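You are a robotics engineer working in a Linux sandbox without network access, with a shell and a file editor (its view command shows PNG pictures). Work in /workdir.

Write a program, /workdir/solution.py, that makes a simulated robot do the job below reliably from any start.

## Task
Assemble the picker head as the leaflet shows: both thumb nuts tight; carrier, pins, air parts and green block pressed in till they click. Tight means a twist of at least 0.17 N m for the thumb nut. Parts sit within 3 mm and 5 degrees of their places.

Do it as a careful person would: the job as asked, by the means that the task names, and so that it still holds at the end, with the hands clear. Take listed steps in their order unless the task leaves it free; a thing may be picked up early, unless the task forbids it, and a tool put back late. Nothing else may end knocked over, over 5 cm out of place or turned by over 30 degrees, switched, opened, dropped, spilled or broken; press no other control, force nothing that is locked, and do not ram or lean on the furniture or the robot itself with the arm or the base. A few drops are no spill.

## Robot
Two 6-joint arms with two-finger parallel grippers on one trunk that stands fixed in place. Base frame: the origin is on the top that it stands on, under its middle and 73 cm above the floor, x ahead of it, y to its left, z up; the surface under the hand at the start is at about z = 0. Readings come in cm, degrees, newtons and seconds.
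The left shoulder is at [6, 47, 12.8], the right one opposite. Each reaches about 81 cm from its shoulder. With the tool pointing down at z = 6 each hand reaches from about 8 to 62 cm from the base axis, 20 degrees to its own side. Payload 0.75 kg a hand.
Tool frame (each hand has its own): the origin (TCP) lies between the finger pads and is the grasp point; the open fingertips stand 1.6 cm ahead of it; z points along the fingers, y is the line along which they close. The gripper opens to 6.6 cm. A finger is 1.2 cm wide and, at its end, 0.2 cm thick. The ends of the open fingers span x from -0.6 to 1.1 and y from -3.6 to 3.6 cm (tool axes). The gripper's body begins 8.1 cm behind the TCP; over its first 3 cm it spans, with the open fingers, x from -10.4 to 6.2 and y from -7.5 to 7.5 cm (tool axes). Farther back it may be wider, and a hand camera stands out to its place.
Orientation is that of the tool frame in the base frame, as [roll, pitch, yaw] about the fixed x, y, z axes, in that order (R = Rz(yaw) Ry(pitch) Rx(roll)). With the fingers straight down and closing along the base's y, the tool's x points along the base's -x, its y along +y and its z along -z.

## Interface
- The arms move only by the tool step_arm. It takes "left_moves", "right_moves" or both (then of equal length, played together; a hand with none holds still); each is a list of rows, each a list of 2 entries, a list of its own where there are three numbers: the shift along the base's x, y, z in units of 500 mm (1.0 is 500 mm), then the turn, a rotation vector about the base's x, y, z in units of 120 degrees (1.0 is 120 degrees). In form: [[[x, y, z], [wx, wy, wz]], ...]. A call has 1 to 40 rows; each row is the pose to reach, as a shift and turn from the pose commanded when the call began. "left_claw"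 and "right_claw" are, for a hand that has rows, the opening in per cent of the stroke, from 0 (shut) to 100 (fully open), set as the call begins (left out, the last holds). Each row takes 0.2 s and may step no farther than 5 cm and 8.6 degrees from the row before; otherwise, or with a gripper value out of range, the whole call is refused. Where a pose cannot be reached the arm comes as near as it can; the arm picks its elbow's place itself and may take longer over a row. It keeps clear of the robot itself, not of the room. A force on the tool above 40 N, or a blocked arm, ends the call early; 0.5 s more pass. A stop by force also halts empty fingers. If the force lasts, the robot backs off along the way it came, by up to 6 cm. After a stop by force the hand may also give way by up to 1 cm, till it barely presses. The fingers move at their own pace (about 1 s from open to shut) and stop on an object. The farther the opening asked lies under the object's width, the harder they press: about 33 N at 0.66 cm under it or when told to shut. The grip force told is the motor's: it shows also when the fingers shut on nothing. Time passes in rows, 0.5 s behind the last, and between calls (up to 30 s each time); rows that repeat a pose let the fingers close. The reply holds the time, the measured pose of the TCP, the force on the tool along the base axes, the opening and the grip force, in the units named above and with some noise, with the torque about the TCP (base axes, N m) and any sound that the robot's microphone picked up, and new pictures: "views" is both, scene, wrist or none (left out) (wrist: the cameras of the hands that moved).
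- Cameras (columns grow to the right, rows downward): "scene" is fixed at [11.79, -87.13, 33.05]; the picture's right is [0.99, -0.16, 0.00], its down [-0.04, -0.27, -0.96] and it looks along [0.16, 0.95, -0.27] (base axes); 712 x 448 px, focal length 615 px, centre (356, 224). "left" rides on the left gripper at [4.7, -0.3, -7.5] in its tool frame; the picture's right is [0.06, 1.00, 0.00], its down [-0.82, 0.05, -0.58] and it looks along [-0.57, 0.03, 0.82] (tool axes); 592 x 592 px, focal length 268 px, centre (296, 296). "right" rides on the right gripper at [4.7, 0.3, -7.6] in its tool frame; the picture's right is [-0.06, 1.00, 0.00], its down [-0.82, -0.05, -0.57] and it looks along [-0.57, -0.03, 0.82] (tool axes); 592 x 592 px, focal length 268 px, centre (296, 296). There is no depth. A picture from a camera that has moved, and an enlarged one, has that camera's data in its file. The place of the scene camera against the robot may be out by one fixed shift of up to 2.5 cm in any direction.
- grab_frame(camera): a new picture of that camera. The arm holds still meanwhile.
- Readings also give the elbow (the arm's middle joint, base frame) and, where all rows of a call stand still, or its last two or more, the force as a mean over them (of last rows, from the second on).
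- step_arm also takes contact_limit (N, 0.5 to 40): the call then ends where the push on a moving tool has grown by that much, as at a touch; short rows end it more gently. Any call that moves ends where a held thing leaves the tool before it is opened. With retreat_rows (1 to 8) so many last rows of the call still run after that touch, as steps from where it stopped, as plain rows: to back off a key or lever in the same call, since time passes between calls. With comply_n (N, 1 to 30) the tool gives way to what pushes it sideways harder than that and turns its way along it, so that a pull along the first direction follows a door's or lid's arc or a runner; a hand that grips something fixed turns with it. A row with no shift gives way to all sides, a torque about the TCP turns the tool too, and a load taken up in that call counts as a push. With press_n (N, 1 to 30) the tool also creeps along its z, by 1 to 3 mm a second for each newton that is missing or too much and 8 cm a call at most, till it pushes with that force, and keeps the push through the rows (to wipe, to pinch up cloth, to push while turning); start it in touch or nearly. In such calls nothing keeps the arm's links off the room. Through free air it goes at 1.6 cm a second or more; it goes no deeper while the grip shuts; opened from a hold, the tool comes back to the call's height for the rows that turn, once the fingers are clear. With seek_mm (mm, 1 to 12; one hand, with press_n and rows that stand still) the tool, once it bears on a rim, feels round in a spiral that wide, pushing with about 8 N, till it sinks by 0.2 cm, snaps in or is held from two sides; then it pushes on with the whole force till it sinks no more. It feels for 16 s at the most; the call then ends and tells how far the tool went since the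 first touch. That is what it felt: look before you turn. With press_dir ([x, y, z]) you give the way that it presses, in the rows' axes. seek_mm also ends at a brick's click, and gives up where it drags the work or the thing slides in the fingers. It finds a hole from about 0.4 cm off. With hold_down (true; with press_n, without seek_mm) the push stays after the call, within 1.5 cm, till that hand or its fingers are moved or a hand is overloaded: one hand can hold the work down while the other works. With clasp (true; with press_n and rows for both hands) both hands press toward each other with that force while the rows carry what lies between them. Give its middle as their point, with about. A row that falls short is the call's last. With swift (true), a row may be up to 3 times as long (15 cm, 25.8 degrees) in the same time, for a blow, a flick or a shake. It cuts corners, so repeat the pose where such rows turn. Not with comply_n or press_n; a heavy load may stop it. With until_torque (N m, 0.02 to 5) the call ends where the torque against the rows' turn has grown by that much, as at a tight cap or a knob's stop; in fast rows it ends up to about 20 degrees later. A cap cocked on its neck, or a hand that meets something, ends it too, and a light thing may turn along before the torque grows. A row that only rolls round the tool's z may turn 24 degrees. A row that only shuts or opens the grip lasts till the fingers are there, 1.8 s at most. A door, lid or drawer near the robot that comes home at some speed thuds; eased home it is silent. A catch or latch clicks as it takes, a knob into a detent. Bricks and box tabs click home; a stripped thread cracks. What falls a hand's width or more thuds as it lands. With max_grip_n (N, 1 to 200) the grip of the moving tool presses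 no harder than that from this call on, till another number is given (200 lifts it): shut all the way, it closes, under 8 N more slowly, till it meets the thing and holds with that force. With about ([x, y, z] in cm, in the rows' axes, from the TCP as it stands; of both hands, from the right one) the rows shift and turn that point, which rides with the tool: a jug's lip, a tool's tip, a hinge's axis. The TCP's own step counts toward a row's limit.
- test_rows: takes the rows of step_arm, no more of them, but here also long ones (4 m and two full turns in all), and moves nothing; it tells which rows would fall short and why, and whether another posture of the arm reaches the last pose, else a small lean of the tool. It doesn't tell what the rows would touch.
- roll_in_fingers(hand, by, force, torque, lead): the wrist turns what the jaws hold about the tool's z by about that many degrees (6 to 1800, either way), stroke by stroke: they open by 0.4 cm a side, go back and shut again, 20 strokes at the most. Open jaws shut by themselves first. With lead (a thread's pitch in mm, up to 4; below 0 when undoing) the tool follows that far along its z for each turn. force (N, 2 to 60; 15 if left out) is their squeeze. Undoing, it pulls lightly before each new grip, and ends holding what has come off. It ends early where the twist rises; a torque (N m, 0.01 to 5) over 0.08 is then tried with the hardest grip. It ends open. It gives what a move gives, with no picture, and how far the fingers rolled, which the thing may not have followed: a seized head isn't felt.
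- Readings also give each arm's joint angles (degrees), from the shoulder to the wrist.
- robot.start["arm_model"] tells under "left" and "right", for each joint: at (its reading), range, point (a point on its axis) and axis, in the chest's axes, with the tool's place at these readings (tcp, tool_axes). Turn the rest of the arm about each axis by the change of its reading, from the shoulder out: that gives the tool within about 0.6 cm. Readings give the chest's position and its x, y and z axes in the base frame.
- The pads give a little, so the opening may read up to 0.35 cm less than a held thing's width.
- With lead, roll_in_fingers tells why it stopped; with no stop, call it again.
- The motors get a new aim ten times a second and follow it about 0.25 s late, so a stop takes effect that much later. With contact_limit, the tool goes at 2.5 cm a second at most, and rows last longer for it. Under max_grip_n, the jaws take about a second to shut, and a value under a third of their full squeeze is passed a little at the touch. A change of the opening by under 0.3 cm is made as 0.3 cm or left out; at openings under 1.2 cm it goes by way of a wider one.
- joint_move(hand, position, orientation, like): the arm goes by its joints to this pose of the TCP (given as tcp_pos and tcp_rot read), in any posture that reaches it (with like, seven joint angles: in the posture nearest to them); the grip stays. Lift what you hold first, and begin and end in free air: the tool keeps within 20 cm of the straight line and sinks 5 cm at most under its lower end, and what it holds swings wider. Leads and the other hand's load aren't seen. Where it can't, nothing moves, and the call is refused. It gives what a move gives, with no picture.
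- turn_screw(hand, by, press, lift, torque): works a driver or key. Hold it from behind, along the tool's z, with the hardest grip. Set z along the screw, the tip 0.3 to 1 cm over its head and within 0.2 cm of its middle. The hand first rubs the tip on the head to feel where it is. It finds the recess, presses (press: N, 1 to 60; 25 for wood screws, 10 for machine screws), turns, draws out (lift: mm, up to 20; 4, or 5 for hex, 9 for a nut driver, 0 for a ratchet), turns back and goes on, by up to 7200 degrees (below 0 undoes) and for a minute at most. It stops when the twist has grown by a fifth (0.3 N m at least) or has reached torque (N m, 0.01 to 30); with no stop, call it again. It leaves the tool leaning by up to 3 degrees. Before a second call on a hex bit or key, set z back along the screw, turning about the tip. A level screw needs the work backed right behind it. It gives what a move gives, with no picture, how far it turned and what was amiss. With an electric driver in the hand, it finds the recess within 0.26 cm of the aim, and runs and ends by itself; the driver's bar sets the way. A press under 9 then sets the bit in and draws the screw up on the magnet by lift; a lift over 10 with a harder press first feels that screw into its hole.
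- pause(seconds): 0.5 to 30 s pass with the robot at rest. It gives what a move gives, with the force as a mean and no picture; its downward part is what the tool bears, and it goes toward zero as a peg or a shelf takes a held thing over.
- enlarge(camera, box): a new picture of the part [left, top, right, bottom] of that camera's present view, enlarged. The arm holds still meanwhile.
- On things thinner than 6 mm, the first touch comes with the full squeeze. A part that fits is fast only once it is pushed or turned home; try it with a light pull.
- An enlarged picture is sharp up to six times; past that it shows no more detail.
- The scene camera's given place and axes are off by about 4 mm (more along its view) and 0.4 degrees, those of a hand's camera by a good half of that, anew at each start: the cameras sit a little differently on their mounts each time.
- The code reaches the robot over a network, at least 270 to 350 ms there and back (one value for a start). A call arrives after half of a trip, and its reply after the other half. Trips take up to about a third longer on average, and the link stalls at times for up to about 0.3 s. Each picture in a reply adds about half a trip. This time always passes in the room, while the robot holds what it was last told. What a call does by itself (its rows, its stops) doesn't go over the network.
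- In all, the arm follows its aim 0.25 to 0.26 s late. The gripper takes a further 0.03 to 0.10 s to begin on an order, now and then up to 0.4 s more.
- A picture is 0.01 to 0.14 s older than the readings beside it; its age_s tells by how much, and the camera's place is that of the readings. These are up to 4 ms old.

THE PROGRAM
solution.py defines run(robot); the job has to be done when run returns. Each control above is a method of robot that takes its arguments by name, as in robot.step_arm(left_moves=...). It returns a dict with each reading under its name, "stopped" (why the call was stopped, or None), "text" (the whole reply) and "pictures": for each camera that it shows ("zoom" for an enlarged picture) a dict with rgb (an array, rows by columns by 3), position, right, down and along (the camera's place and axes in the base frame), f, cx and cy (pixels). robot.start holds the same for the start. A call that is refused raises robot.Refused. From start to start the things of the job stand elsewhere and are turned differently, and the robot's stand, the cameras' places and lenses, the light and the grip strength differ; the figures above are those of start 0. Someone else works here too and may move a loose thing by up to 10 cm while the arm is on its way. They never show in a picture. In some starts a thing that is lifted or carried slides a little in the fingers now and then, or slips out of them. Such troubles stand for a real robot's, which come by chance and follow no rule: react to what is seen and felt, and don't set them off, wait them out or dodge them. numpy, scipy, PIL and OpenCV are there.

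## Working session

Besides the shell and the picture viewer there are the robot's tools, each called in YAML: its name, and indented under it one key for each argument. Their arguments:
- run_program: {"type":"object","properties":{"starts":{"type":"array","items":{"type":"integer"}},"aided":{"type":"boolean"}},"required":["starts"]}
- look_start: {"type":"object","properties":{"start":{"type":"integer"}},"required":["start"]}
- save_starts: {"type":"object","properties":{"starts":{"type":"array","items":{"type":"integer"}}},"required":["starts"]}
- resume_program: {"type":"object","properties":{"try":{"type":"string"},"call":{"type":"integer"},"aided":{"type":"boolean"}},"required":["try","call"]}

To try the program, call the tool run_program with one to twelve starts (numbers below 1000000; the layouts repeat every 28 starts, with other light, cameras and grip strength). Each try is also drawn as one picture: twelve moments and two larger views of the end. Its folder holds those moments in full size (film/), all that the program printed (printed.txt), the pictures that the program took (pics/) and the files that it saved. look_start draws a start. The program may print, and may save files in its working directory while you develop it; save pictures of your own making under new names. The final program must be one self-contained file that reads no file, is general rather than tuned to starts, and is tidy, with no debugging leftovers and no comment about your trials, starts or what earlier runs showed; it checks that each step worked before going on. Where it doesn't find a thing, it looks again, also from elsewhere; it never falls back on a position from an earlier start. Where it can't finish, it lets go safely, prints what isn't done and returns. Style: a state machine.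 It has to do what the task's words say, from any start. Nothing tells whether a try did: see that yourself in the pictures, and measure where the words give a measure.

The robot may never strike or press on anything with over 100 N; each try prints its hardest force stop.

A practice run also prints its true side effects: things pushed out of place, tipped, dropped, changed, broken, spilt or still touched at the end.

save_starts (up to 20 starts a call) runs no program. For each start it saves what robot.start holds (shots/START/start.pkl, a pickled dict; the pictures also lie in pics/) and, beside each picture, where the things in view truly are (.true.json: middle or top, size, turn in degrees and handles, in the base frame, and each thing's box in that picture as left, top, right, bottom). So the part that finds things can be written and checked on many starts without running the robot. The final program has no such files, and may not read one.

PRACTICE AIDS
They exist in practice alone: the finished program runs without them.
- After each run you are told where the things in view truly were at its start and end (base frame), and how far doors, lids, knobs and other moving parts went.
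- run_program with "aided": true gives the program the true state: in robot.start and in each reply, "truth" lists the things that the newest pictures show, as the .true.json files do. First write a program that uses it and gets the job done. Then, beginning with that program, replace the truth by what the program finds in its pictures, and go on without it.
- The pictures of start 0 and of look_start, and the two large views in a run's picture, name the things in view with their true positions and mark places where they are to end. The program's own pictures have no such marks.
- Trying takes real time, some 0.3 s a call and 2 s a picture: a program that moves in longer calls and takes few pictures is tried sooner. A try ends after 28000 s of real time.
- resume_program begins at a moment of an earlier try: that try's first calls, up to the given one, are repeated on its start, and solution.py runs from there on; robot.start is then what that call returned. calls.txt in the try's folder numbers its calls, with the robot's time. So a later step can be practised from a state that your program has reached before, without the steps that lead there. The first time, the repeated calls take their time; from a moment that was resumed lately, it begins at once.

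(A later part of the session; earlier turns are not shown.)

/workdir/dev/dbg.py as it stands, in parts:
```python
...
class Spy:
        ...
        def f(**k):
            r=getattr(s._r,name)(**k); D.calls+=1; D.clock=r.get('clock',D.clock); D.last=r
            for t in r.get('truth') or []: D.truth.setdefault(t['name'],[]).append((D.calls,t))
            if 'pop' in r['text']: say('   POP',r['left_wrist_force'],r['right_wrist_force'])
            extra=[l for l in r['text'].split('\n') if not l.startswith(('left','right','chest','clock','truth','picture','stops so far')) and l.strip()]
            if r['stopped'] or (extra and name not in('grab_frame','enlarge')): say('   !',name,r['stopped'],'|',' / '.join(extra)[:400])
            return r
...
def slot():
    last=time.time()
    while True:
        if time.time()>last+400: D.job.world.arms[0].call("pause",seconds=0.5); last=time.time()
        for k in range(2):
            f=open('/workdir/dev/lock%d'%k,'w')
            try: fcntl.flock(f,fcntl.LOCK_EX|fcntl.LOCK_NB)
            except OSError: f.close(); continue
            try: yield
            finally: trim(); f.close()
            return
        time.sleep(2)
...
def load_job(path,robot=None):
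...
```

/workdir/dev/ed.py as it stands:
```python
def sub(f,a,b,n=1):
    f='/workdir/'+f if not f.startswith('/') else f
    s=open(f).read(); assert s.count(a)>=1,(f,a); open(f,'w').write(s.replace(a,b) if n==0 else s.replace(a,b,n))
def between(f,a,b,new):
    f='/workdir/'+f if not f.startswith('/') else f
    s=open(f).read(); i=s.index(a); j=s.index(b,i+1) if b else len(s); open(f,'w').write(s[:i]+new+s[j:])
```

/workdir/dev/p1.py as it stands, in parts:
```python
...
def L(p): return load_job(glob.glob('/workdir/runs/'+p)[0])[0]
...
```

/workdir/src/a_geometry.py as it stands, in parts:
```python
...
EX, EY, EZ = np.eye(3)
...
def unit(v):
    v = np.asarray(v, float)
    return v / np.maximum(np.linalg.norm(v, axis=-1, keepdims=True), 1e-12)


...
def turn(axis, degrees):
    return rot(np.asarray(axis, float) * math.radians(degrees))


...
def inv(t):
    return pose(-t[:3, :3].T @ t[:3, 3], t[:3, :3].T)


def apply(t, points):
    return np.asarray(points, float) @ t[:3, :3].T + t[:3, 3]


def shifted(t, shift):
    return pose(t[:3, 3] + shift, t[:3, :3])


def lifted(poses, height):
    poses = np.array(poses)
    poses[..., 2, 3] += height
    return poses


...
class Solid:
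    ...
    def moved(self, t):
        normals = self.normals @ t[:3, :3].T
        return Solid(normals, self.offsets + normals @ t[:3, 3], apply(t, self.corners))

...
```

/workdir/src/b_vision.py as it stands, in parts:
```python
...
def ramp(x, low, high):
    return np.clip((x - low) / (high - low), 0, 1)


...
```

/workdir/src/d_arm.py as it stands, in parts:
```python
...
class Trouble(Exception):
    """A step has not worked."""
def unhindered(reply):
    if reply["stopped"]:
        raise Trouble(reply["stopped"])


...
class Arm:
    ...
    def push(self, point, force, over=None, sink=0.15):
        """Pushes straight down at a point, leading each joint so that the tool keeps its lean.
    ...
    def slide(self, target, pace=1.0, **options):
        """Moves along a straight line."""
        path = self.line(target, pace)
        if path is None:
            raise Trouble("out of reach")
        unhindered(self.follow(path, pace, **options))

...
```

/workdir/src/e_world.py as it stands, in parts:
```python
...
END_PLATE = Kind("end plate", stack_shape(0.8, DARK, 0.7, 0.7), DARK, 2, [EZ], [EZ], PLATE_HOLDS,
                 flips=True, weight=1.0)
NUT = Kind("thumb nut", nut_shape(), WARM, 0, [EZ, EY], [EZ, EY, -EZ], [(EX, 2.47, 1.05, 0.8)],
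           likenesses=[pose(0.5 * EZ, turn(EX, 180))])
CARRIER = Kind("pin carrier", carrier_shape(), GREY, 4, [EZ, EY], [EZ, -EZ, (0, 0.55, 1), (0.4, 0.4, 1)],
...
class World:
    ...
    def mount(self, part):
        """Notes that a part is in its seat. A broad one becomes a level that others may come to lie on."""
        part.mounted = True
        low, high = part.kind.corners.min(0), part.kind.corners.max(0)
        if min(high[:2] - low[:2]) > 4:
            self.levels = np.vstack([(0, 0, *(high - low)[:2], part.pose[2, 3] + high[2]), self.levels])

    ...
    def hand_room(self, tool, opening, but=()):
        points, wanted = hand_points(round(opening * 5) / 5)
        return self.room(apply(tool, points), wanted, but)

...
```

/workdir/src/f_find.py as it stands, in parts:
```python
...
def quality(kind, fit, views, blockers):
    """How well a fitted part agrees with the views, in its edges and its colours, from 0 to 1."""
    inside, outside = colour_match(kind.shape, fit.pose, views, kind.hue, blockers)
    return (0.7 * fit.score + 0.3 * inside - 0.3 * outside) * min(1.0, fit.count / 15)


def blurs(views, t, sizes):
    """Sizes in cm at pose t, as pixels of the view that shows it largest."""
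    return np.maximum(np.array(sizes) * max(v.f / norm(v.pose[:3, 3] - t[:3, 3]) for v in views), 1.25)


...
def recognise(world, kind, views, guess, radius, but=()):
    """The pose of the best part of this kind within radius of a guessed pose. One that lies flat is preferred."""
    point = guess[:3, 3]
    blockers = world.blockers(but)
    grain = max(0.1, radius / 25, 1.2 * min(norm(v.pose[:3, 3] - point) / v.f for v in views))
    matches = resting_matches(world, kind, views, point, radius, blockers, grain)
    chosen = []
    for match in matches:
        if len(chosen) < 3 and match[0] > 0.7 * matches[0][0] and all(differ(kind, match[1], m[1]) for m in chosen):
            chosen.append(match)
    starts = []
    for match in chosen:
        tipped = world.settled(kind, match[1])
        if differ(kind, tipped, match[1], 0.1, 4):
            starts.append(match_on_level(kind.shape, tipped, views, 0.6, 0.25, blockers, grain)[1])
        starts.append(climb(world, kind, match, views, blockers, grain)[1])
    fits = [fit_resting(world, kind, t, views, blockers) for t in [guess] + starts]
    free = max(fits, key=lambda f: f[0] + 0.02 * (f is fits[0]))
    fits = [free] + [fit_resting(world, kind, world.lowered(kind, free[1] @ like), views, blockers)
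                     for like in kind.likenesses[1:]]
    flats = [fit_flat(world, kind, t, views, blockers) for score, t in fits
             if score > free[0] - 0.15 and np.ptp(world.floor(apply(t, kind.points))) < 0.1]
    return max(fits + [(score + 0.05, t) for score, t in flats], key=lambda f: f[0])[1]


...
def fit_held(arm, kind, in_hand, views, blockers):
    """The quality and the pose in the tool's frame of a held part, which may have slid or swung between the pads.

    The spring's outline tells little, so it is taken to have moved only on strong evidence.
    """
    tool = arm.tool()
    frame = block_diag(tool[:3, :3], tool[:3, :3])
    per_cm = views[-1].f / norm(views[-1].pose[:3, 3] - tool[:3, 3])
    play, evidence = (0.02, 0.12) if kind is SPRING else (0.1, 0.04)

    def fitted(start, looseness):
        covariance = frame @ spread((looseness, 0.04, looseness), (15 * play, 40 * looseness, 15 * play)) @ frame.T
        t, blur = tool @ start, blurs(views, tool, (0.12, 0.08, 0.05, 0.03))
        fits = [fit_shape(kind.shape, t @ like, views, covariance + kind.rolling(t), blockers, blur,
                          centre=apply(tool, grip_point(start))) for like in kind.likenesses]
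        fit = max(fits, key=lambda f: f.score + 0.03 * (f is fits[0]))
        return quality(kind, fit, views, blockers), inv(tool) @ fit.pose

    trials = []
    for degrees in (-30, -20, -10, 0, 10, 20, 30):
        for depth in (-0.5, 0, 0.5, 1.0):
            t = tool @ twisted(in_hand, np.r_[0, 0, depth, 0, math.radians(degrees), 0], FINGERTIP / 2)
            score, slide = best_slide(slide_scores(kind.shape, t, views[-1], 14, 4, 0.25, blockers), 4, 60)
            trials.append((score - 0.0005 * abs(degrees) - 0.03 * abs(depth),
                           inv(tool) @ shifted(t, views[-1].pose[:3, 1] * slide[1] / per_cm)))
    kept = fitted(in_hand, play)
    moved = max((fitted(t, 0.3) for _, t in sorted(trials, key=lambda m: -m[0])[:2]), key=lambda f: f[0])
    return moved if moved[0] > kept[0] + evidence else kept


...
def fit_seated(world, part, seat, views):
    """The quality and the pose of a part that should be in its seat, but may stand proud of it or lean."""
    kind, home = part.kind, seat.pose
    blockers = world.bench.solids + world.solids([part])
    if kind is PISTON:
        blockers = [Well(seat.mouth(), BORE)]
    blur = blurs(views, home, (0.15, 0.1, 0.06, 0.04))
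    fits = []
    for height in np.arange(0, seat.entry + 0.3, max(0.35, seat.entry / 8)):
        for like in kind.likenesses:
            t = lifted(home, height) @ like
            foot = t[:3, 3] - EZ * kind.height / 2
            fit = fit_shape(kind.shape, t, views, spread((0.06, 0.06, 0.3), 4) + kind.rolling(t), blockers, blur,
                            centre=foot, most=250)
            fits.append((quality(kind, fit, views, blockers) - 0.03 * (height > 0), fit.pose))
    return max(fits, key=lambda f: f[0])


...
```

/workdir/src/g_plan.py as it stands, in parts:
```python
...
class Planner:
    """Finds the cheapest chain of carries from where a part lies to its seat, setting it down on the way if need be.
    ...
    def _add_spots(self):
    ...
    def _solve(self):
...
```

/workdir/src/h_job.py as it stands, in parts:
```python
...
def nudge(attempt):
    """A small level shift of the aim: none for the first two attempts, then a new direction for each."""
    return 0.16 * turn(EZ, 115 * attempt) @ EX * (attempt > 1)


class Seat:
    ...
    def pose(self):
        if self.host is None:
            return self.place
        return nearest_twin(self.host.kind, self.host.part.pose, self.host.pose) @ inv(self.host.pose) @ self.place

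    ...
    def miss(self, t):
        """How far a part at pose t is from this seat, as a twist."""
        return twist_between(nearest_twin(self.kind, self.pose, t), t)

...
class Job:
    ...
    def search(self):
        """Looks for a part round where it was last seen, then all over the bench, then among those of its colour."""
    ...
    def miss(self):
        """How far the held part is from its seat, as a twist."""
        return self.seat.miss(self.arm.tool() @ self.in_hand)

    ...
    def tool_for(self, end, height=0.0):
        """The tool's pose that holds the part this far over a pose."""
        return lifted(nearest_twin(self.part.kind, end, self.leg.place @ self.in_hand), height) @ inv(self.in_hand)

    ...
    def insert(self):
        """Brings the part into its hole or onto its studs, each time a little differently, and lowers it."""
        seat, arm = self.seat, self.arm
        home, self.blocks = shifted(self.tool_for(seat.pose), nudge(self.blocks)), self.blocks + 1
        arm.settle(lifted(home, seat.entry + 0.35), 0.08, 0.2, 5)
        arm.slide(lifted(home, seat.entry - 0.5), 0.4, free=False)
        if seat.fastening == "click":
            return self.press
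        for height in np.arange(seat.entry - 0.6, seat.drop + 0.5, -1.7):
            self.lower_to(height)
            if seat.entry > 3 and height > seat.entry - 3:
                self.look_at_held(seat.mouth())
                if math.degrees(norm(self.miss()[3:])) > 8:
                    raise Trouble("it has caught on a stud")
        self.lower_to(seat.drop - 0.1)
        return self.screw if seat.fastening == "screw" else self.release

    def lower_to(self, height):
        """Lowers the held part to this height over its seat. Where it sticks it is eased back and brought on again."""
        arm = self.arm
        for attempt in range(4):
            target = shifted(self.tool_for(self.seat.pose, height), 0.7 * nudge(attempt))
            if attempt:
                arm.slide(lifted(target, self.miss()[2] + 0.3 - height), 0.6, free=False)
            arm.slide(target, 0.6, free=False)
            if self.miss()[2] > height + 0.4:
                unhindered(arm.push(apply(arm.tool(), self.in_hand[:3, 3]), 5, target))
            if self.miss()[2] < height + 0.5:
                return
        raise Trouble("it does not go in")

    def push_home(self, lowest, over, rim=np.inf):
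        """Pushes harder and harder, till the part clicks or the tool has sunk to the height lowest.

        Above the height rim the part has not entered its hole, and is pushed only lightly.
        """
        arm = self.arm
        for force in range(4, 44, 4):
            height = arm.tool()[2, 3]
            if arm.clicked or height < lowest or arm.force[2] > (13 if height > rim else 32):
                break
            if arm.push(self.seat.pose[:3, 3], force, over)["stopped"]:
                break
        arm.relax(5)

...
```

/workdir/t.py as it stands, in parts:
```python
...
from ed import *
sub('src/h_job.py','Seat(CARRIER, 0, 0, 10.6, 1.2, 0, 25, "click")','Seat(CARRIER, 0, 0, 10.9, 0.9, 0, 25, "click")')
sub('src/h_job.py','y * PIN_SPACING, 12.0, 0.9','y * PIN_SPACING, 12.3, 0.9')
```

```bash
cd /workdir && f() { echo "== $1"; awk -v a=$2 -v b=$3 '$1>=a && $1<=b' runs/050_start$1/log.txt | grep -v "localise\|PLAN\|STEADY\|$4" | sed -E 's/ +/ /g; s/\[ /[/g; s/ \]/]/g; s/^ ?([0-9]+) [0-9]+s/\1/' | cut -c1-150; }; f 56 103 118 "grip \|agree"; f 59 174 192 "grip \|agree\|leg"; f 66 748 763 "grip \|agree\|host\|leg"; f 68 312 336 "grip \|agree\|leg"
```

```text
== 56
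103 slide l [-4.27 -7.43 6.53] err [0.1 -0.06 0.13 0.09 -0.2 -0.23] F [1. -7. -1.] TRUE-est [0.09 -0.04 0.03] tilt 1 yaw -120.0
104 slide l [-4.27 -7.43 6.53] err [-0.03 -0.05 0.12 -0.02 -0.13 -0.08] F [0. -2. -1.] TRUE-est [0.02 -0.05 -0.06] tilt 1 yaw -120.0
105 slide l [-4.27 -7.43 5.68] err [0.01 -0.13 0.46 -0.31 -0.43 -0.28] F [-2. 2. 9.] TRUE-est [0.08 -0.06 -0.05] tilt 1 yaw -120.0
105 PRESS air silencer 
106 push 4 miss [0.03 -0.14 0.87 -0.31 -0.43 0.] F [-2. 2. 11.] TRUE-est [0.07 -0.06 -0.04] tilt 1 yaw -120.0
107 push 8 miss [0.05 -0.11 0.84 -0.26 -0.47 -0.] F [-4. 11. 14.] TRUE-est [0.05 -0.09 -0.01] tilt 1 yaw -120.0
108 push 12 miss [0.08 -0.12 0.82 -0.32 -0.55 0.] F [-2. 3. 19.] TRUE-est [0.02 -0.08 0.01] tilt 1 yaw -120.0
109 push 16 miss [0.08 -0.12 0.81 -0.31 -0.55 -0.] F [-4. 9. 22.] TRUE-est [0.02 -0.08 0.02] tilt 1 yaw -120.0
110 push 20 miss [0.13 -0.11 0.76 -0.37 -0.51 0.] F [-2. 1. 25.] TRUE-est [-0.03 -0.09 0.07] tilt 2 yaw -121.0
111 push 24 miss [0.09 -0.01 0.47 -0.31 -0.07 -0.] F [-4. 6. 28.] TRUE-est [0.01 -0.09 0.26] tilt 1 yaw -125.0
112 ! step_arm stopped in row 4 (left hand): the force on the tool passed its limit at 40 N (the readings are from after the stop); the commanded pose
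112 push 28 miss [-0.05 0.05 -0.26 0.02 0.44 -0.] F [-2. 2. 34.] TRUE-est [0.05 -0.05 0.29] tilt 2 yaw -127.0
113 RELEASE air silencer 
116 slide l [-4.28 -7.39 10.54] err [0.18 -0.29 1.43 -1.36 -0.57 0.08] F [2. -10. -0.] 
116 VERIFY air silencer 
118 seated 0.73 miss [-0.03 0.02 0.06 0.11 0.19 -0.] TRUE-est [0. 0. 0.] tilt 0 yaw -127.0 cpu 0.4
118 CHOOSE air silencer 11:18
118 leg air fitting right cost 3.4 final 1 pick [-8.37 -27.13 2.41] z[0.46 -0.21 -0.86] x[0.78 -0.36 0.51] open 2.9 place [-4.52 7.8 5.14] z[0.87 -0. 
118 APPROACH air fitting 
== 59
174 slide r [2.6 -9.06 5.98] err [-0.12 0.07 -0.02 0.07 0.04 0.1] F [3. 3. -2.] TRUE-est [0.03 0.03 0.02] tilt 1 yaw -89.0
175 slide r [2.6 -9.06 5.98] err [0.01 0.11 0.1 0.18 -0.39 0.22] F [1. 0. -1.] TRUE-est [-0.02 0.09 -0.] tilt 1 yaw -89.0
176 slide r [2.6 -9.06 5.98] err [0.05 -0.05 0.04 -0.22 -0.11 0.23] F [-1. 0. -1.] TRUE-est [0.05 0.06 0.06] tilt 1 yaw -89.0
177 slide r [2.6 -9.06 5.13] err [0.15 0.07 0.37 0.38 -0.17 -0.11] F [-0. -1. 7.] TRUE-est [0.04 0.02 -0.02] tilt 1 yaw -89.0
177 PRESS green block 
178 push 4 miss [0.12 0.12 0.8 0.57 -0.11 -0.02] F [-4. -5. 9.] TRUE-est [-0.02 0.08 0.] tilt 0 yaw -89.0
179 push 8 miss [0.12 0.13 0.78 0.78 -0.37 0.06] F [-2. -5. 16.] TRUE-est [-0.02 0.07 0.02] tilt 0 yaw -89.0
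180 push 12 miss [0.08 0.11 0.77 0.81 -0.97 0.54] F [-3. -3. 19.] TRUE-est [0.02 -0.01 0.03] tilt 1 yaw -88.0
181 push 16 miss [0.06 0.1 0.75 0.95 -1.37 0.96] F [-4. -4. 22.] TRUE-est [0.04 -0. 0.05] tilt 1 yaw -88.0
182 push 20 miss [-0.02 0.07 0.64 0.81 -1.99 1.54] F [-6. -8. 27.] TRUE-est [0.02 0.03 0.06] tilt 2 yaw -88.0
183 push 24 miss [-0.05 0.08 0.61 0.94 -2.2 1.81] F [-2. -5. 31.] TRUE-est [0.05 0.02 0.09] tilt 3 yaw -88.0
184 push 28 miss [-0.06 0.08 0.59 0.97 -2.48 1.89] F [-2. -1. 33.] TRUE-est [0.06 0.02 0.11] tilt 3 yaw -88.0
187 held 0.67 change [-0.09 -0.01 -0.01 0.77 -3.02 -0.35] cpu 0.5
187 miss [-0.03 0.13 0.77 3.95 -2.99 1.2] TRUE-est [0.03 -0.03 -0.07] tilt 3 yaw -88.0
187 FAILED 1 Trouble('it does not click') -> recover
187 RECOVER green block 
189 slide r [2.55 -9. 7.03] err [0.12 0.15 0.34 0.27 -0.41 0.08] F [2. 2. -2.] TRUE-est [-0.01 -0.09 -0.1] tilt 4 yaw -88.0
191 held 0.65 change [0.07 0. -0.04 -0.08 3.61 -0.11] cpu 0.6
191 miss [0.09 0.18 2.68 0.59 -3.63 1.34] TRUE-est [0.01 0.02 0.02] tilt 3 yaw -88.0
191 CARRY green block 
192 SET_DOWN green block 
== 66
748 slide r [1.04 0.99 16.22] err [0.11 -0.13 0.06 0.07 0.06 -0.22] F [-4. -4. -4.] TRUE-est [0.1 0.26 -0.14] tilt 0 yaw -17.0
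749 slide r [1.04 0.99 16.22] err [0.08 -0.01 0.16 0.33 -0.1 -0.03] F [5. 6. -0.] TRUE-est [0.12 0.23 -0.13] tilt 1 yaw -17.0
750 slide r [1.04 0.99 16.22] err [0.14 0.01 -0.07 0.02 -0.4 -0.07] F [3. 5. 1.] TRUE-est [0.07 0.22 -0.1] tilt 1 yaw -17.0
751 slide r [1.04 0.99 16.22] err [0.06 0.06 0.06 0.37 -0.04 -0.06] F [9. 14. 3.] TRUE-est [0.15 0.26 -0.13] tilt 1 yaw -17.0
752 slide r [1.04 0.99 16.22] err [0.05 0.03 0.03 0.16 0. -0.02] F [-3. -4. -4.] TRUE-est [0.16 0.2 -0.1] tilt 1 yaw -17.0
753 slide r [1.04 0.99 15.37] err [0.12 0.11 0.55 0.63 -0.38 -0.27] F [9. 11. 12.] TRUE-est [0.09 0.22 -0.07] tilt 1 yaw -17.0
753 PRESS pin 
754 push 4 miss [0.07 0.07 0.92 0.4 -0.39 0.] F [-3. -4. 7.] TRUE-est [0.14 0.25 -0.07] tilt 1 yaw -17.0
755 push 8 miss [0.04 0.08 0.93 0.42 -0.16 0.] F [-2. -4. 10.] TRUE-est [0.17 0.15 -0.07] tilt 1 yaw -17.0
756 push 12 miss [0.02 0.08 0.9 0.3 -0.17 0.] F [3. 3. 17.] TRUE-est [0.09 0.15 -0.15] tilt 1 yaw -17.0
759 held 0.86 change [0.01 -0. -0.03 -1.95 -0.5 -1.97] cpu 0.2
759 miss [0.09 0.05 0.96 1.21 -0.79 0.01] TRUE-est [0.06 0.19 -0.19] tilt 1 yaw -17.0
759 FAILED 1 Trouble('it does not click') -> recover
759 RECOVER pin 
761 slide r [1.08 1.05 17.34] err [0.07 -0.08 -0.35 -0.14 0.01 -0.37] F [3. 6. 1.] TRUE-est [0.11 0.26 -0.15] tilt 1 yaw -18.0
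763 held 0.87 change [0.01 0. -0.07 5.88 0.6 6.02] cpu 0.1
763 miss [0.12 -0.06 2.06 0.63 -0.39 0.01] TRUE-est [0.13 0.31 -0.19] tilt 1 yaw -18.0
763 CARRY pin 
== 68
313 held 0.75 change [-0.01 0. 0.04 0.31 0.06 -0.08] cpu 0.1
313 miss [0.11 0.15 9.59 -0.23 -0.61 0.27] TRUE-est [-0.01 -0.05 0.01] tilt 1 yaw -90.0
313 ALIGN cylinder block 
314 slide l [0.01 0.48 14.33] err [-0.07 0.09 -0.1 0.08 0.08 -0.24] F [-1. 1. -7.] TRUE-est [-0.02 -0.09 -0.] tilt 0 yaw -90.0
316 held 0.78 change [-0. 0.01 0. -0.39 -0.03 -0.08] cpu 0.1
316 miss [-0.08 0.08 7.41 0.08 0.44 -0.22] TRUE-est [-0.02 -0.08 -0.01] tilt 0 yaw -90.0
316 INSERT cylinder block 
317 slide l [0.01 0.48 13.88] err [0.04 0.05 -0.03 -0.11 0.15 -0.11] F [-7. 9. -10.] TRUE-est [-0.04 -0.05 -0.02] tilt 0 yaw -90.0
318 slide l [0.01 0.48 13.03] err [-0.05 0.07 0.03 0.18 0.25 -0.11] F [8. -10. -0.] TRUE-est [-0.05 -0.08 -0.03] tilt 0 yaw -90.0
319 slide l [0.01 0.48 12.93] err [-0.05 0.05 -0.16 0.08 0.05 -0.] F [11. -12. 1.] TRUE-est [-0.05 -0.05 -0.04] tilt 0 yaw -90.0
321 held 0.78 change [-0. 0. -0. -0.03 -0.02 -0.] cpu 0.1
321 miss [-0.06 0.05 5.93 0.14 0.05 0.01] TRUE-est [-0.04 -0.05 -0.03] tilt 0 yaw -90.0
322 slide l [0.01 0.48 11.23] err [-0.05 -0.04 0.75 -0.26 -0.05 0.01] F [4. -4. 15.] TRUE-est [0.05 -0.06 0.04] tilt 0 yaw -90.0
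323 push 5 miss [-0.05 -0.04 5.15 -0.36 -0.05 0.] F [-4. 5. 7.] TRUE-est [0.05 -0.06 0.05] tilt 0 yaw -90.0
324 slide l [0.01 0.48 12.29] err [0.05 -0.06 -0.1 0.05 -0.03 -0.13] F [-13. 16. -8.] TRUE-est [-0.05 -0.04 0.04] tilt 0 yaw -90.0
325 slide l [0.01 0.48 11.23] err [0.04 -0.04 0.76 -0.46 -0.24 0.04] F [10. -12. 8.] TRUE-est [-0.04 -0.05 0.04] tilt 0 yaw -90.0
326 push 5 miss [0.03 -0.04 5.14 -0.26 0.05 0.09] F [-10. 12. 1.] TRUE-est [-0.03 -0.06 0.06] tilt 0 yaw -90.0
327 slide l [-0.06 0.39 12.27] err [0.11 0.04 0.23 0.03 -0.15 0.22] F [-7. 10. -9.] TRUE-est [-0.04 -0.06 0.02] tilt 0 yaw -90.0
328 slide l [-0.06 0.39 11.23] err [0.06 0.01 0.73 -0.37 -0.25 0.15] F [4. -1. 11.] TRUE-est [0. -0.02 0.07] tilt 0 yaw -90.0
329 push 5 miss [0.01 -0.08 5.13 -0.17 -0.05 0.12] F [-9. 13. 1.] TRUE-est [-0.01 -0.02 0.07] tilt 0 yaw -90.0
330 slide l [0.12 0.45 12.26] err [-0.03 0. -0.07 0.04 0.16 0.02] F [-14. 16. -8.] TRUE-est [0.02 -0.07 0.04] tilt 0 yaw -90.0
331 slide l [0.12 0.45 11.23] err [-0.04 0. 0.73 -0.36 -0.13 0.02] F [6. -7. 15.] TRUE-est [0.03 -0.07 0.07] tilt 0 yaw -90.0
332 push 5 miss [0.07 -0.03 5.12 -0.16 0.16 -0.03] F [-12. 15. 2.] TRUE-est [0.03 -0.07 0.08] tilt 0 yaw -90.0
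332 FAILED 1 Trouble('it does not go in') -> recover
332 RECOVER cylinder block 
334 slide l [0.1 0.46 15.03] err [-0.05 -0.02 -0.13 -0.09 0.19 -0.03] F [-1. 1. -6.] TRUE-est [-0.03 -0.05 0.02] tilt 0 yaw -90.0
336 held 0.78 change [-0.01 0. -0.01 -0.02 -0.37 0.07] cpu 0.1
336 miss [0.02 -0.05 8.11 0.15 0.46 -0.1] TRUE-est [-0.02 -0.05 -0.01] tilt 0 yaw -90.0
336 CARRY cylinder block 
```

```bash
cd /workdir && cat > /tmp/lg2.py <<'E'
import glob,re,sys
for d in sorted(glob.glob('runs/04[3456]_*')+glob.glob('runs/05*')):
    try: L=open(d+'/log.txt').read().split('\n')
    except: continue
    cur='';out=[]
    for i,l in enumerate(L):
        m=re.search(r' INSERT (.*)',l)
        if m: cur=m[1].strip()
        m=re.search(r'push 5 miss \[(.*?)\] F \[(.*?)\] TRUE-est \[(.*?)\]',l)
        if m and cur in('end plate','cylinder block','insulating plate'):
            v=[float(x) for x in m[1].split()]; e=[float(x) for x in m[3].split()]
            z=v[2]+e[2]+{'e':8,'c':3.4,'i':2.6}[cur[0]]
            if 8.45<z<8.75 or 9.9<z<10.3: out.append('%s z%.2f (%.2f %.2f)'%(cur[0],z,v[0]+e[0],v[1]+e[1]))
    if out: print(d[5:],'; '.join(out))
E
python /tmp/lg2.py
```

```text
044_start10 i z8.60 (0.00 -0.10); i z8.60 (0.10 -0.10); i z8.60 (0.10 -0.10); i z8.60 (0.10 0.00); c z10.10 (0.00 -0.10); c z10.10 (-0.10 -0.10); c z10.10 (-0.10 -0.10); c z10.10 (0.20 -0.20); c z8.50 (0.00 0.00)
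044_start2 c z8.60 (0.00 -0.10)
044_start3 c z8.60 (0.10 0.00)
044_start5 c z8.50 (0.10 0.00); c z8.50 (0.10 0.00); c z8.60 (0.00 -0.10)
044_start9 i z8.60 (0.10 -0.10); i z8.60 (0.10 -0.10); i z8.60 (0.00 -0.10); i z8.60 (0.10 -0.10); i z8.60 (0.10 -0.10)
045_start11 i z8.60 (0.00 -0.10); c z8.50 (0.00 0.10); c z8.70 (-0.10 0.00)
045_start15 i z8.60 (0.00 -0.10); c z8.60 (0.00 -0.10)
045_start16 i z8.60 (0.10 -0.10); c z8.50 (0.00 0.00); c z10.10 (0.00 0.10); c z10.30 (-0.10 0.10); c z10.20 (0.00 0.20); c z10.10 (0.10 0.20); c z8.50 (0.00 0.10); c z8.70 (0.00 0.00)
045_start3 c z8.60 (0.00 -0.10)
045_start7 c z8.60 (0.00 -0.10); c z8.60 (0.00 -0.10)
046_start30 e z10.10 (0.20 -0.20); e z10.10 (0.10 -0.20); e z10.10 (0.00 -0.20); e z10.10 (0.20 -0.30)
046_start33 i z8.60 (0.00 -0.10); i z8.60 (0.00 -0.10); i z8.60 (0.10 -0.10); c z8.60 (0.00 -0.10); c z8.60 (0.00 -0.10); c z8.60 (0.00 -0.10); c z8.60 (0.10 -0.10)
046_start41 c z8.60 (0.00 0.10)
050_start56 c z8.50 (0.10 0.00)
050_start65 c z8.60 (0.10 -0.10)
050_start67 e z10.10 (0.20 -0.20)
050_start68 c z8.60 (0.00 -0.10); c z8.60 (0.00 -0.10); c z8.60 (0.00 -0.10); c z8.60 (0.10 -0.10)
```

```bash
cd /workdir && cat > /tmp/e.py <<'E'
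import sys; sys.path.insert(0,'/workdir/dev')
from ed import *
sub('src/h_job.py','return 0.16 * turn(EZ, 115 * attempt) @ EX * (attempt > 1)','return 0.16 * turn(EZ, 115 * (attempt - 2)) @ EY * (attempt > 1)')
sub('src/h_job.py','        self.lower_to(seat.drop - 0.1)\n','        self.lower_to(seat.drop - 0.1, 0.22 if seat.kind is END_PLATE else 0.5)\n')
between('src/h_job.py','    def lower_to(','    def push_home','''    def lower_to(self, height, slack=0.5):
        """Lowers the held part to this height over its seat. Where it sticks it is eased back and brought on again."""
        arm = self.arm
        for attempt in range(1, 6):
            target = shifted(self.tool_for(self.seat.pose, height), 0.7 * nudge(attempt))
            if attempt > 1:
                arm.slide(lifted(target, self.miss()[2] + 0.3 - height), 0.6, free=False)
            arm.slide(target, 0.6, free=False)
            if self.miss()[2] > height + 0.8 * slack:
                unhindered(arm.push(apply(arm.tool(), self.in_hand[:3, 3]), 5, target))
            if self.miss()[2] < height + slack:
                return
        raise Trouble("it does not go in")

''')
sub('src/f_find.py','def blurs(','''def collar_credit(kind, t, views):
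    """A nut's plain face fits its collar's end too, so the collar is believed where it fits nearly as well."""
    return 0.1 * (kind is NUT) * ramp(unit(t[:3, 3] - views[-1].pose[:3, 3]) @ t[:3, 2], 0.3, 0.7)


def blurs(''')
sub('src/f_find.py','''    return max(fits + [(score + 0.05, t) for score, t in flats], key=lambda f: f[0])[1]''',
'''    fits += [(score + 0.05, t) for score, t in flats]
    return max(fits, key=lambda f: f[0] + collar_credit(kind, f[1], views))[1]''')
sub('src/f_find.py','key=lambda f: f.score + 0.03 * (f is fits[0]))','key=lambda f: f.score + 0.03 * (f is fits[0]) + 1.4 * collar_credit(kind, f.pose, views))')
sub('src/f_find.py','''    return moved if moved[0] > kept[0] + evidence else kept''','''    return moved if moved[0] > kept[0] + evidence else kept''')
sub('src/f_find.py','''            fits.append((quality(kind, fit, views, blockers) - 0.03 * (height > 0), fit.pose))
    return max(fits, key=lambda f: f[0])''','''            fits.append((quality(kind, fit, views, blockers) - 0.03 * (height > 0), fit.pose))
    return max(fits, key=lambda f: f[0] + collar_credit(kind, f[1], views))''')
sub('src/e_world.py','''[(EX, 2.47, 1.05, 0.8)],
           likenesses''','''[(EX, 2.47, 1.05, 0.8)], [(EX, 2.47, 1.0, 0.35)],
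           likenesses''')
E
python /tmp/e.py; python dev/build.py dev/dbg.py; cat > /tmp/n3.py <<'E'
exec(open('/workdir/dev/p1.py').read())
def chain_of(job):
    p=Planner(job.world,job.part,job.seat,2.0,[]); p._add_spots(); total,chain=p._solve()
    print('total %.1f'%total)
    for o in chain:
        t=p.tools[o]; print('  st',p.station[o],'LR'[p.key[o]%2],'mk',p.makeshift[p.key[o]//2],'cost %.1f'%p.cost[o],t[:3,3],t[:3,2],'room %.2f'%job.world.hand_room(t,4,[job.part]))
for s in ('050_start65/st/0558_grasp.pkl','050_start65/st/0617_grasp.pkl'):
    chain_of(L(s))
job,cases=load_job('/workdir/dev/cache/nuts.pkl'); w=job.world; w.parts=[]
for run,c,what,lab,t,v in cases:
    if what=='rec':
        r=recognise(w,NUT,[v],t,1.5); d=r[:3,2]@t[:3,2]
        if d<0.95 or lab: print(run,c,what,lab,'%.2f'%d,end=' ; ')
    else:
        class A:
            def tool(s): return v.pose@inv(w.arms[0].mount())
        r=A().tool()@fit_held(A(),NUT,inv(A().tool())@t,[v],[])[1]; d=r[:3,2]@t[:3,2]
        if d<0.95 or not lab: print(run,c,what,lab,'%.2f'%d,end=' ; ')
E
python /tmp/n3.py
```

```text
2827 lines
total 10.8
  st 0 L mk True cost 2.3 [-20.94   9.81   1.71] [-0.31 -0.38 -0.87] room 0.21
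  st 13 L mk True cost 3.1 [-13.76 -26.56   2.69] [ 0.75 -0.43 -0.5 ] room 0.24
  st 13 R mk False cost 0.8 [-12.29 -27.41   2.63] [-0.61  0.35 -0.71] room 0.06
  st 6 R mk False cost 0.6 [-13.4   -6.4    2.45] [ 0.5   0.5  -0.71] room 0.15
  st 6 L mk False cost 0.0 [-13.    -6.     2.68] [ 0.  0. -1.] room 0.22
  st 1 L mk False cost 0.0 [ 0.    4.5  11.25] [ 0.  0. -1.] room 0.82
total 10.8
  st 0 L mk True cost 2.3 [-13.52   8.42   2.49] [ 0.37  0.34 -0.86] room 0.17
  st 13 L mk True cost 3.1 [-13.76 -26.56   2.69] [ 0.75 -0.43 -0.5 ] room 0.24
  st 13 R mk False cost 0.8 [-12.29 -27.41   2.63] [-0.61  0.35 -0.71] room 0.06
  st 6 R mk False cost 0.6 [-13.4   -6.4    2.45] [ 0.5   0.5  -0.71] room 0.15
  st 6 L mk False cost 0.0 [-13.    -6.     2.68] [ 0.  0. -1.] room 0.22
  st 1 L mk False cost 0.0 [ 0.    4.5  11.25] [ 0.  0. -1.] room 0.82
045_start7 522 held 0 1.00 ; 045_start9 583 held 0 1.00 ; 045_start9 602 held 0 0.99 ; 046_start33 538 rec 29 1.00 ; 046_start36 455 held 0 1.00 ; 050_start63 511 held 0 1.00 ; 050_start63 519 rec 0 -1.00 ; 050_start65 65 rec 180 1.00 ; 050_start65 558 rec 180 1.00 ; 050_start65 574 rec 180 1.00 ; 050_start65 577 rec 180 1.00 ; 050_start65 588 held 0 1.00 ; 050_start65 606 rec 180 1.00 ; 050_start65 609 rec 180 1.00 ; 050_start65 613 rec 180 1.00 ; 050_start65 617 rec 180 1.00 ; 050_start65 629 held 0 1.00 ; 050_start65 638 rec 90 -1.00 ; 050_start65 647 held 0 -1.00 ; 050_start65 655 rec 180 1.00 ; 050_start65 658 rec 180 1.00 ; 050_start65 661 rec 180 1.00 ; 050_start65 664 rec 180 1.00 ; 050_start65 676 held 0 1.00 ; 050_start65 685 rec 90 -1.00 ; 050_start65 695 held 0 -1.00 ; 050_start65 704 rec 180 1.00 ; 050_start65 708 rec 180 1.00 ; 050_start65 712 rec 180 1.00 ; 050_start65 723 held 0 1.00 ; 050_start65 732 rec 90 1.00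 ; 050_start65 736 rec 90 1.00 ; 050_start66 582 held 0 1.00 ; 050_start68 453 rec 29 1.00 ; 
```

```bash
cd /workdir; cat /tmp/n3.py; grep -n "collar_credit" -r src; sed -n 1,140p src/f_find.py
```

```text
exec(open('/workdir/dev/p1.py').read())
def chain_of(job):
    p=Planner(job.world,job.part,job.seat,2.0,[]); p._add_spots(); total,chain=p._solve()
    print('total %.1f'%total)
    for o in chain:
        t=p.tools[o]; print('  st',p.station[o],'LR'[p.key[o]%2],'mk',p.makeshift[p.key[o]//2],'cost %.1f'%p.cost[o],t[:3,3],t[:3,2],'room %.2f'%job.world.hand_room(t,4,[job.part]))
for s in ('050_start65/st/0558_grasp.pkl','050_start65/st/0617_grasp.pkl'):
    chain_of(L(s))
job,cases=load_job('/workdir/dev/cache/nuts.pkl'); w=job.world; w.parts=[]
for run,c,what,lab,t,v in cases:
    if what=='rec':
        r=recognise(w,NUT,[v],t,1.5); d=r[:3,2]@t[:3,2]
        if d<0.95 or lab: print(run,c,what,lab,'%.2f'%d,end=' ; ')
    else:
        class A:
            def tool(s): return v.pose@inv(w.arms[0].mount())
        r=A().tool()@fit_held(A(),NUT,inv(A().tool())@t,[v],[])[1]; d=r[:3,2]@t[:3,2]
        if d<0.95 or not lab: print(run,c,what,lab,'%.2f'%d,end=' ; ')
src/f_find.py:16:def collar_credit(kind, t, views):
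src/f_find.py:93:    return max(fits, key=lambda f: f[0] + collar_credit(kind, f[1], views))[1]
src/f_find.py:278:        fit = max(fits, key=lambda f: f.score + 0.03 * (f is fits[0]) + 1.4 * collar_credit(kind, f.pose, views))
src/f_find.py:317:    return max(fits, key=lambda f: f[0] + collar_credit(kind, f[1], views))

# ----------------------------------------------------------------------------
# Finding parts in views.
# ----------------------------------------------------------------------------

# The least quality of a fit for a seated part, a pin in the rack, a loose part, and one that needs no second look.
SEATED, RACKED, THERE, SURE = 0.4, 0.62, 0.58, 0.74


def quality(kind, fit, views, blockers):
    """How well a fitted part agrees with the views, in its edges and its colours, from 0 to 1."""
    inside, outside = colour_match(kind.shape, fit.pose, views, kind.hue, blockers)
    return (0.7 * fit.score + 0.3 * inside - 0.3 * outside) * min(1.0, fit.count / 15)


def collar_credit(kind, t, views):
    """A nut's plain face fits its collar's end too, so the collar is believed where it fits nearly as well."""
    return 0.1 * (kind is NUT) * ramp(unit(t[:3, 3] - views[-1].pose[:3, 3]) @ t[:3, 2], 0.3, 0.7)


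def blurs(views, t, sizes):
    """Sizes in cm at pose t, as pixels of the view that shows it largest."""
    return np.maximum(np.array(sizes) * max(v.f / norm(v.pose[:3, 3] - t[:3, 3]) for v in views), 1.25)


def climb(world, kind, match, views, blockers, grain):
    """Turns a matched pose step by step, for as long as it matches better."""
    for size in np.array([0.5, 0.25]) / kind.radius:
        for _ in range(3):
            t = match[1]
            trials = [world.lowered(kind, twisted(t, np.r_[0, 0, 0, sign * size * axis], t[:3, 3]))
                      for axis in t[:3, :3].T[:3 if kind.fold else 2] for sign in (1, -1)]
            best = max((match_on_level(kind.shape, u, views, 0.5, 0.25, blockers, grain) for u in trials),
                       key=lambda m: m[0])
            if best[0] < match[0] + 0.005:
                break
            match = best
    return match


def resting_matches(world, kind, views, point, radius, blockers, grain):
    """The best match of each way that a part may lie within radius of a point, best first."""
    step = min(30, 60 / kind.radius)
    matches = []
    for up in kind.ups:
        for yaw in kind.yaws(up, step):
            t = world.lowered(kind, pose(point, turn(EZ, yaw) @ swing(up, EZ)))
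            matches.append(match_on_level(kind.shape, t, views, radius, 0.25, blockers, grain))
    return sorted(matches, key=lambda m: -m[0])


def fit_resting(world, kind, t, views, blockers):
    """Fits a part that rests on the bench, starting from pose t. Gives its quality and pose."""
    for blur in blurs(views, t, ((0.2, 0.12), (0.1, 0.07), (0.05, 0.04))):
        covariance = spread((0.4, 0.4, 0.06), 5) + kind.rolling(t)
        fit = fit_shape(kind.shape, t, views, covariance, blockers, blur, world.lowered(kind, t), most=250)
        t = fit.pose
    afloat = abs((t - world.lowered(kind, t))[2, 3])
    return quality(kind, fit, views, blockers) - 0.1 * ramp(afloat, 0.12, 0.35), t


def fit_flat(world, kind, t, views, blockers):
    """The quality and pose of a part near pose t, given that it rests on one level and leans on nothing."""
    t = world.settled(kind, t)
    covariance = spread((0.2, 0.2, 0.03), (0.15, 0.15, 4)) + kind.rolling(t)
    fit = fit_shape(kind.shape, t, views, covariance, blockers, blurs(views, t, (0.12, 0.07, 0.05, 0.04)), most=250)
    return quality(kind, fit, views, blockers), fit.pose


def recognise(world, kind, views, guess, radius, but=()):
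    """The pose of the best part of this kind within radius of a guessed pose. One that lies flat is preferred."""
    point = guess[:3, 3]
    blockers = world.blockers(but)
    grain = max(0.1, radius / 25, 1.2 * min(norm(v.pose[:3, 3] - point) / v.f for v in views))
    matches = resting_matches(world, kind, views, point, radius, blockers, grain)
    chosen = []
    for match in matches:
        if len(chosen) < 3 and match[0] > 0.7 * matches[0][0] and all(differ(kind, match[1], m[1]) for m in chosen):
            chosen.append(match)
    starts = []
    for match in chosen:
        tipped = world.settled(kind, match[1])
        if differ(kind, tipped, match[1], 0.1, 4):
            starts.append(match_on_level(kind.shape, tipped, views, 0.6, 0.25, blockers, grain)[1])
        starts.append(climb(world, kind, match, views, blockers, grain)[1])
    fits = [fit_resting(world, kind, t, views, blockers) for t in [guess] + starts]
    free = max(fits, key=lambda f: f[0] + 0.02 * (f is fits[0]))
    fits = [free] + [fit_resting(world, kind, world.lowered(kind, free[1] @ like), views, blockers)
                     for like in kind.likenesses[1:]]
    flats = [fit_flat(world, kind, t, views, blockers) for score, t in fits
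             if score > free[0] - 0.15 and np.ptp(world.floor(apply(t, kind.points))) < 0.1]
    fits += [(score + 0.05, t) for score, t in flats]
    return max(fits, key=lambda f: f[0] + collar_credit(kind, f[1], views))[1]


def agreement(world, part, views):
    """How well the views agree with a part that lies just where it is believed to, by edges of its own."""
    views = world.unexplained(views, [part])
    blockers, blur = world.blockers([part]), blurs(views, part.pose, (0.08, 0.05, 0.04))
    fit = fit_shape(part.kind.shape, part.pose, views, spread(0.06, 1.5), blockers, blur)
    return quality(part.kind, fit, views, blockers) * world.admits(part)


def worth(view, points, blockers):
    """How much a view tells of what lies at each point, from 0 to 1."""
    sight = view.pose[:3, 3] - points
    distance = np.linalg.norm(sight, axis=1)
    return view.shows(points, blockers, 8) * np.minimum(25 / distance, 1) ** 2 * ramp(sight[:, 2] / distance, 0.4, 0.65)


class Tile:
    """A square of the bench: its cells, and the views of it, each with a cell that it shows and its worth at each."""

    HALF, GRAIN = 3.0, 0.15

    def __init__(self, world, middle, views, blockers):
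        self.cells = level_grid(self.HALF, self.GRAIN) + middle
        points, size = self.cells.reshape(-1, 3), self.cells.shape[:2]
        points[:, 2] = world.floor(points)
        free = np.all([solid.gap(points + height * EZ) > 0 for solid in blockers for height in (0.4, 1.0)], 0)
        self.seen = []
        for view in views:
            worths = cv2.blur(worth(view, points + 1.2 * EZ, blockers).reshape(size), (9, 9)) ** 2 * free.reshape(size)
            if worths.mean() > 0.03:
                bare = copy.copy(view)
                bare.blinds = []
                self.seen.append((bare, np.tensordot(worths, self.cells) / worths.sum(), worths))
        self.seen = sorted(self.seen, key=lambda s: -s[2].sum())[:3]

    def possible(self, kind):
        """The cells that have this kind's hue close by or, if it has none, unknown edges in all directions."""
        around = level_grid(self.HALF + 15 * self.GRAIN, self.GRAIN) + self.cells[20, 20] + EZ
        near = np.ones((1 + 2 * int(4 * min(kind.radius, 3.7)),) * 2)
        signs = []
        for view, _, worths in self.seen:
            pixels = view.project(around)
            if kind.hue < DARK:
                layers = [cv2.blur(colour_shares(view.sample(pixels))[kind.hue], (4, 4))]
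            else:
                layers = [cv2.remap(edges, np.float32(pixels), None, cv2.INTER_LINEAR) / 255
```

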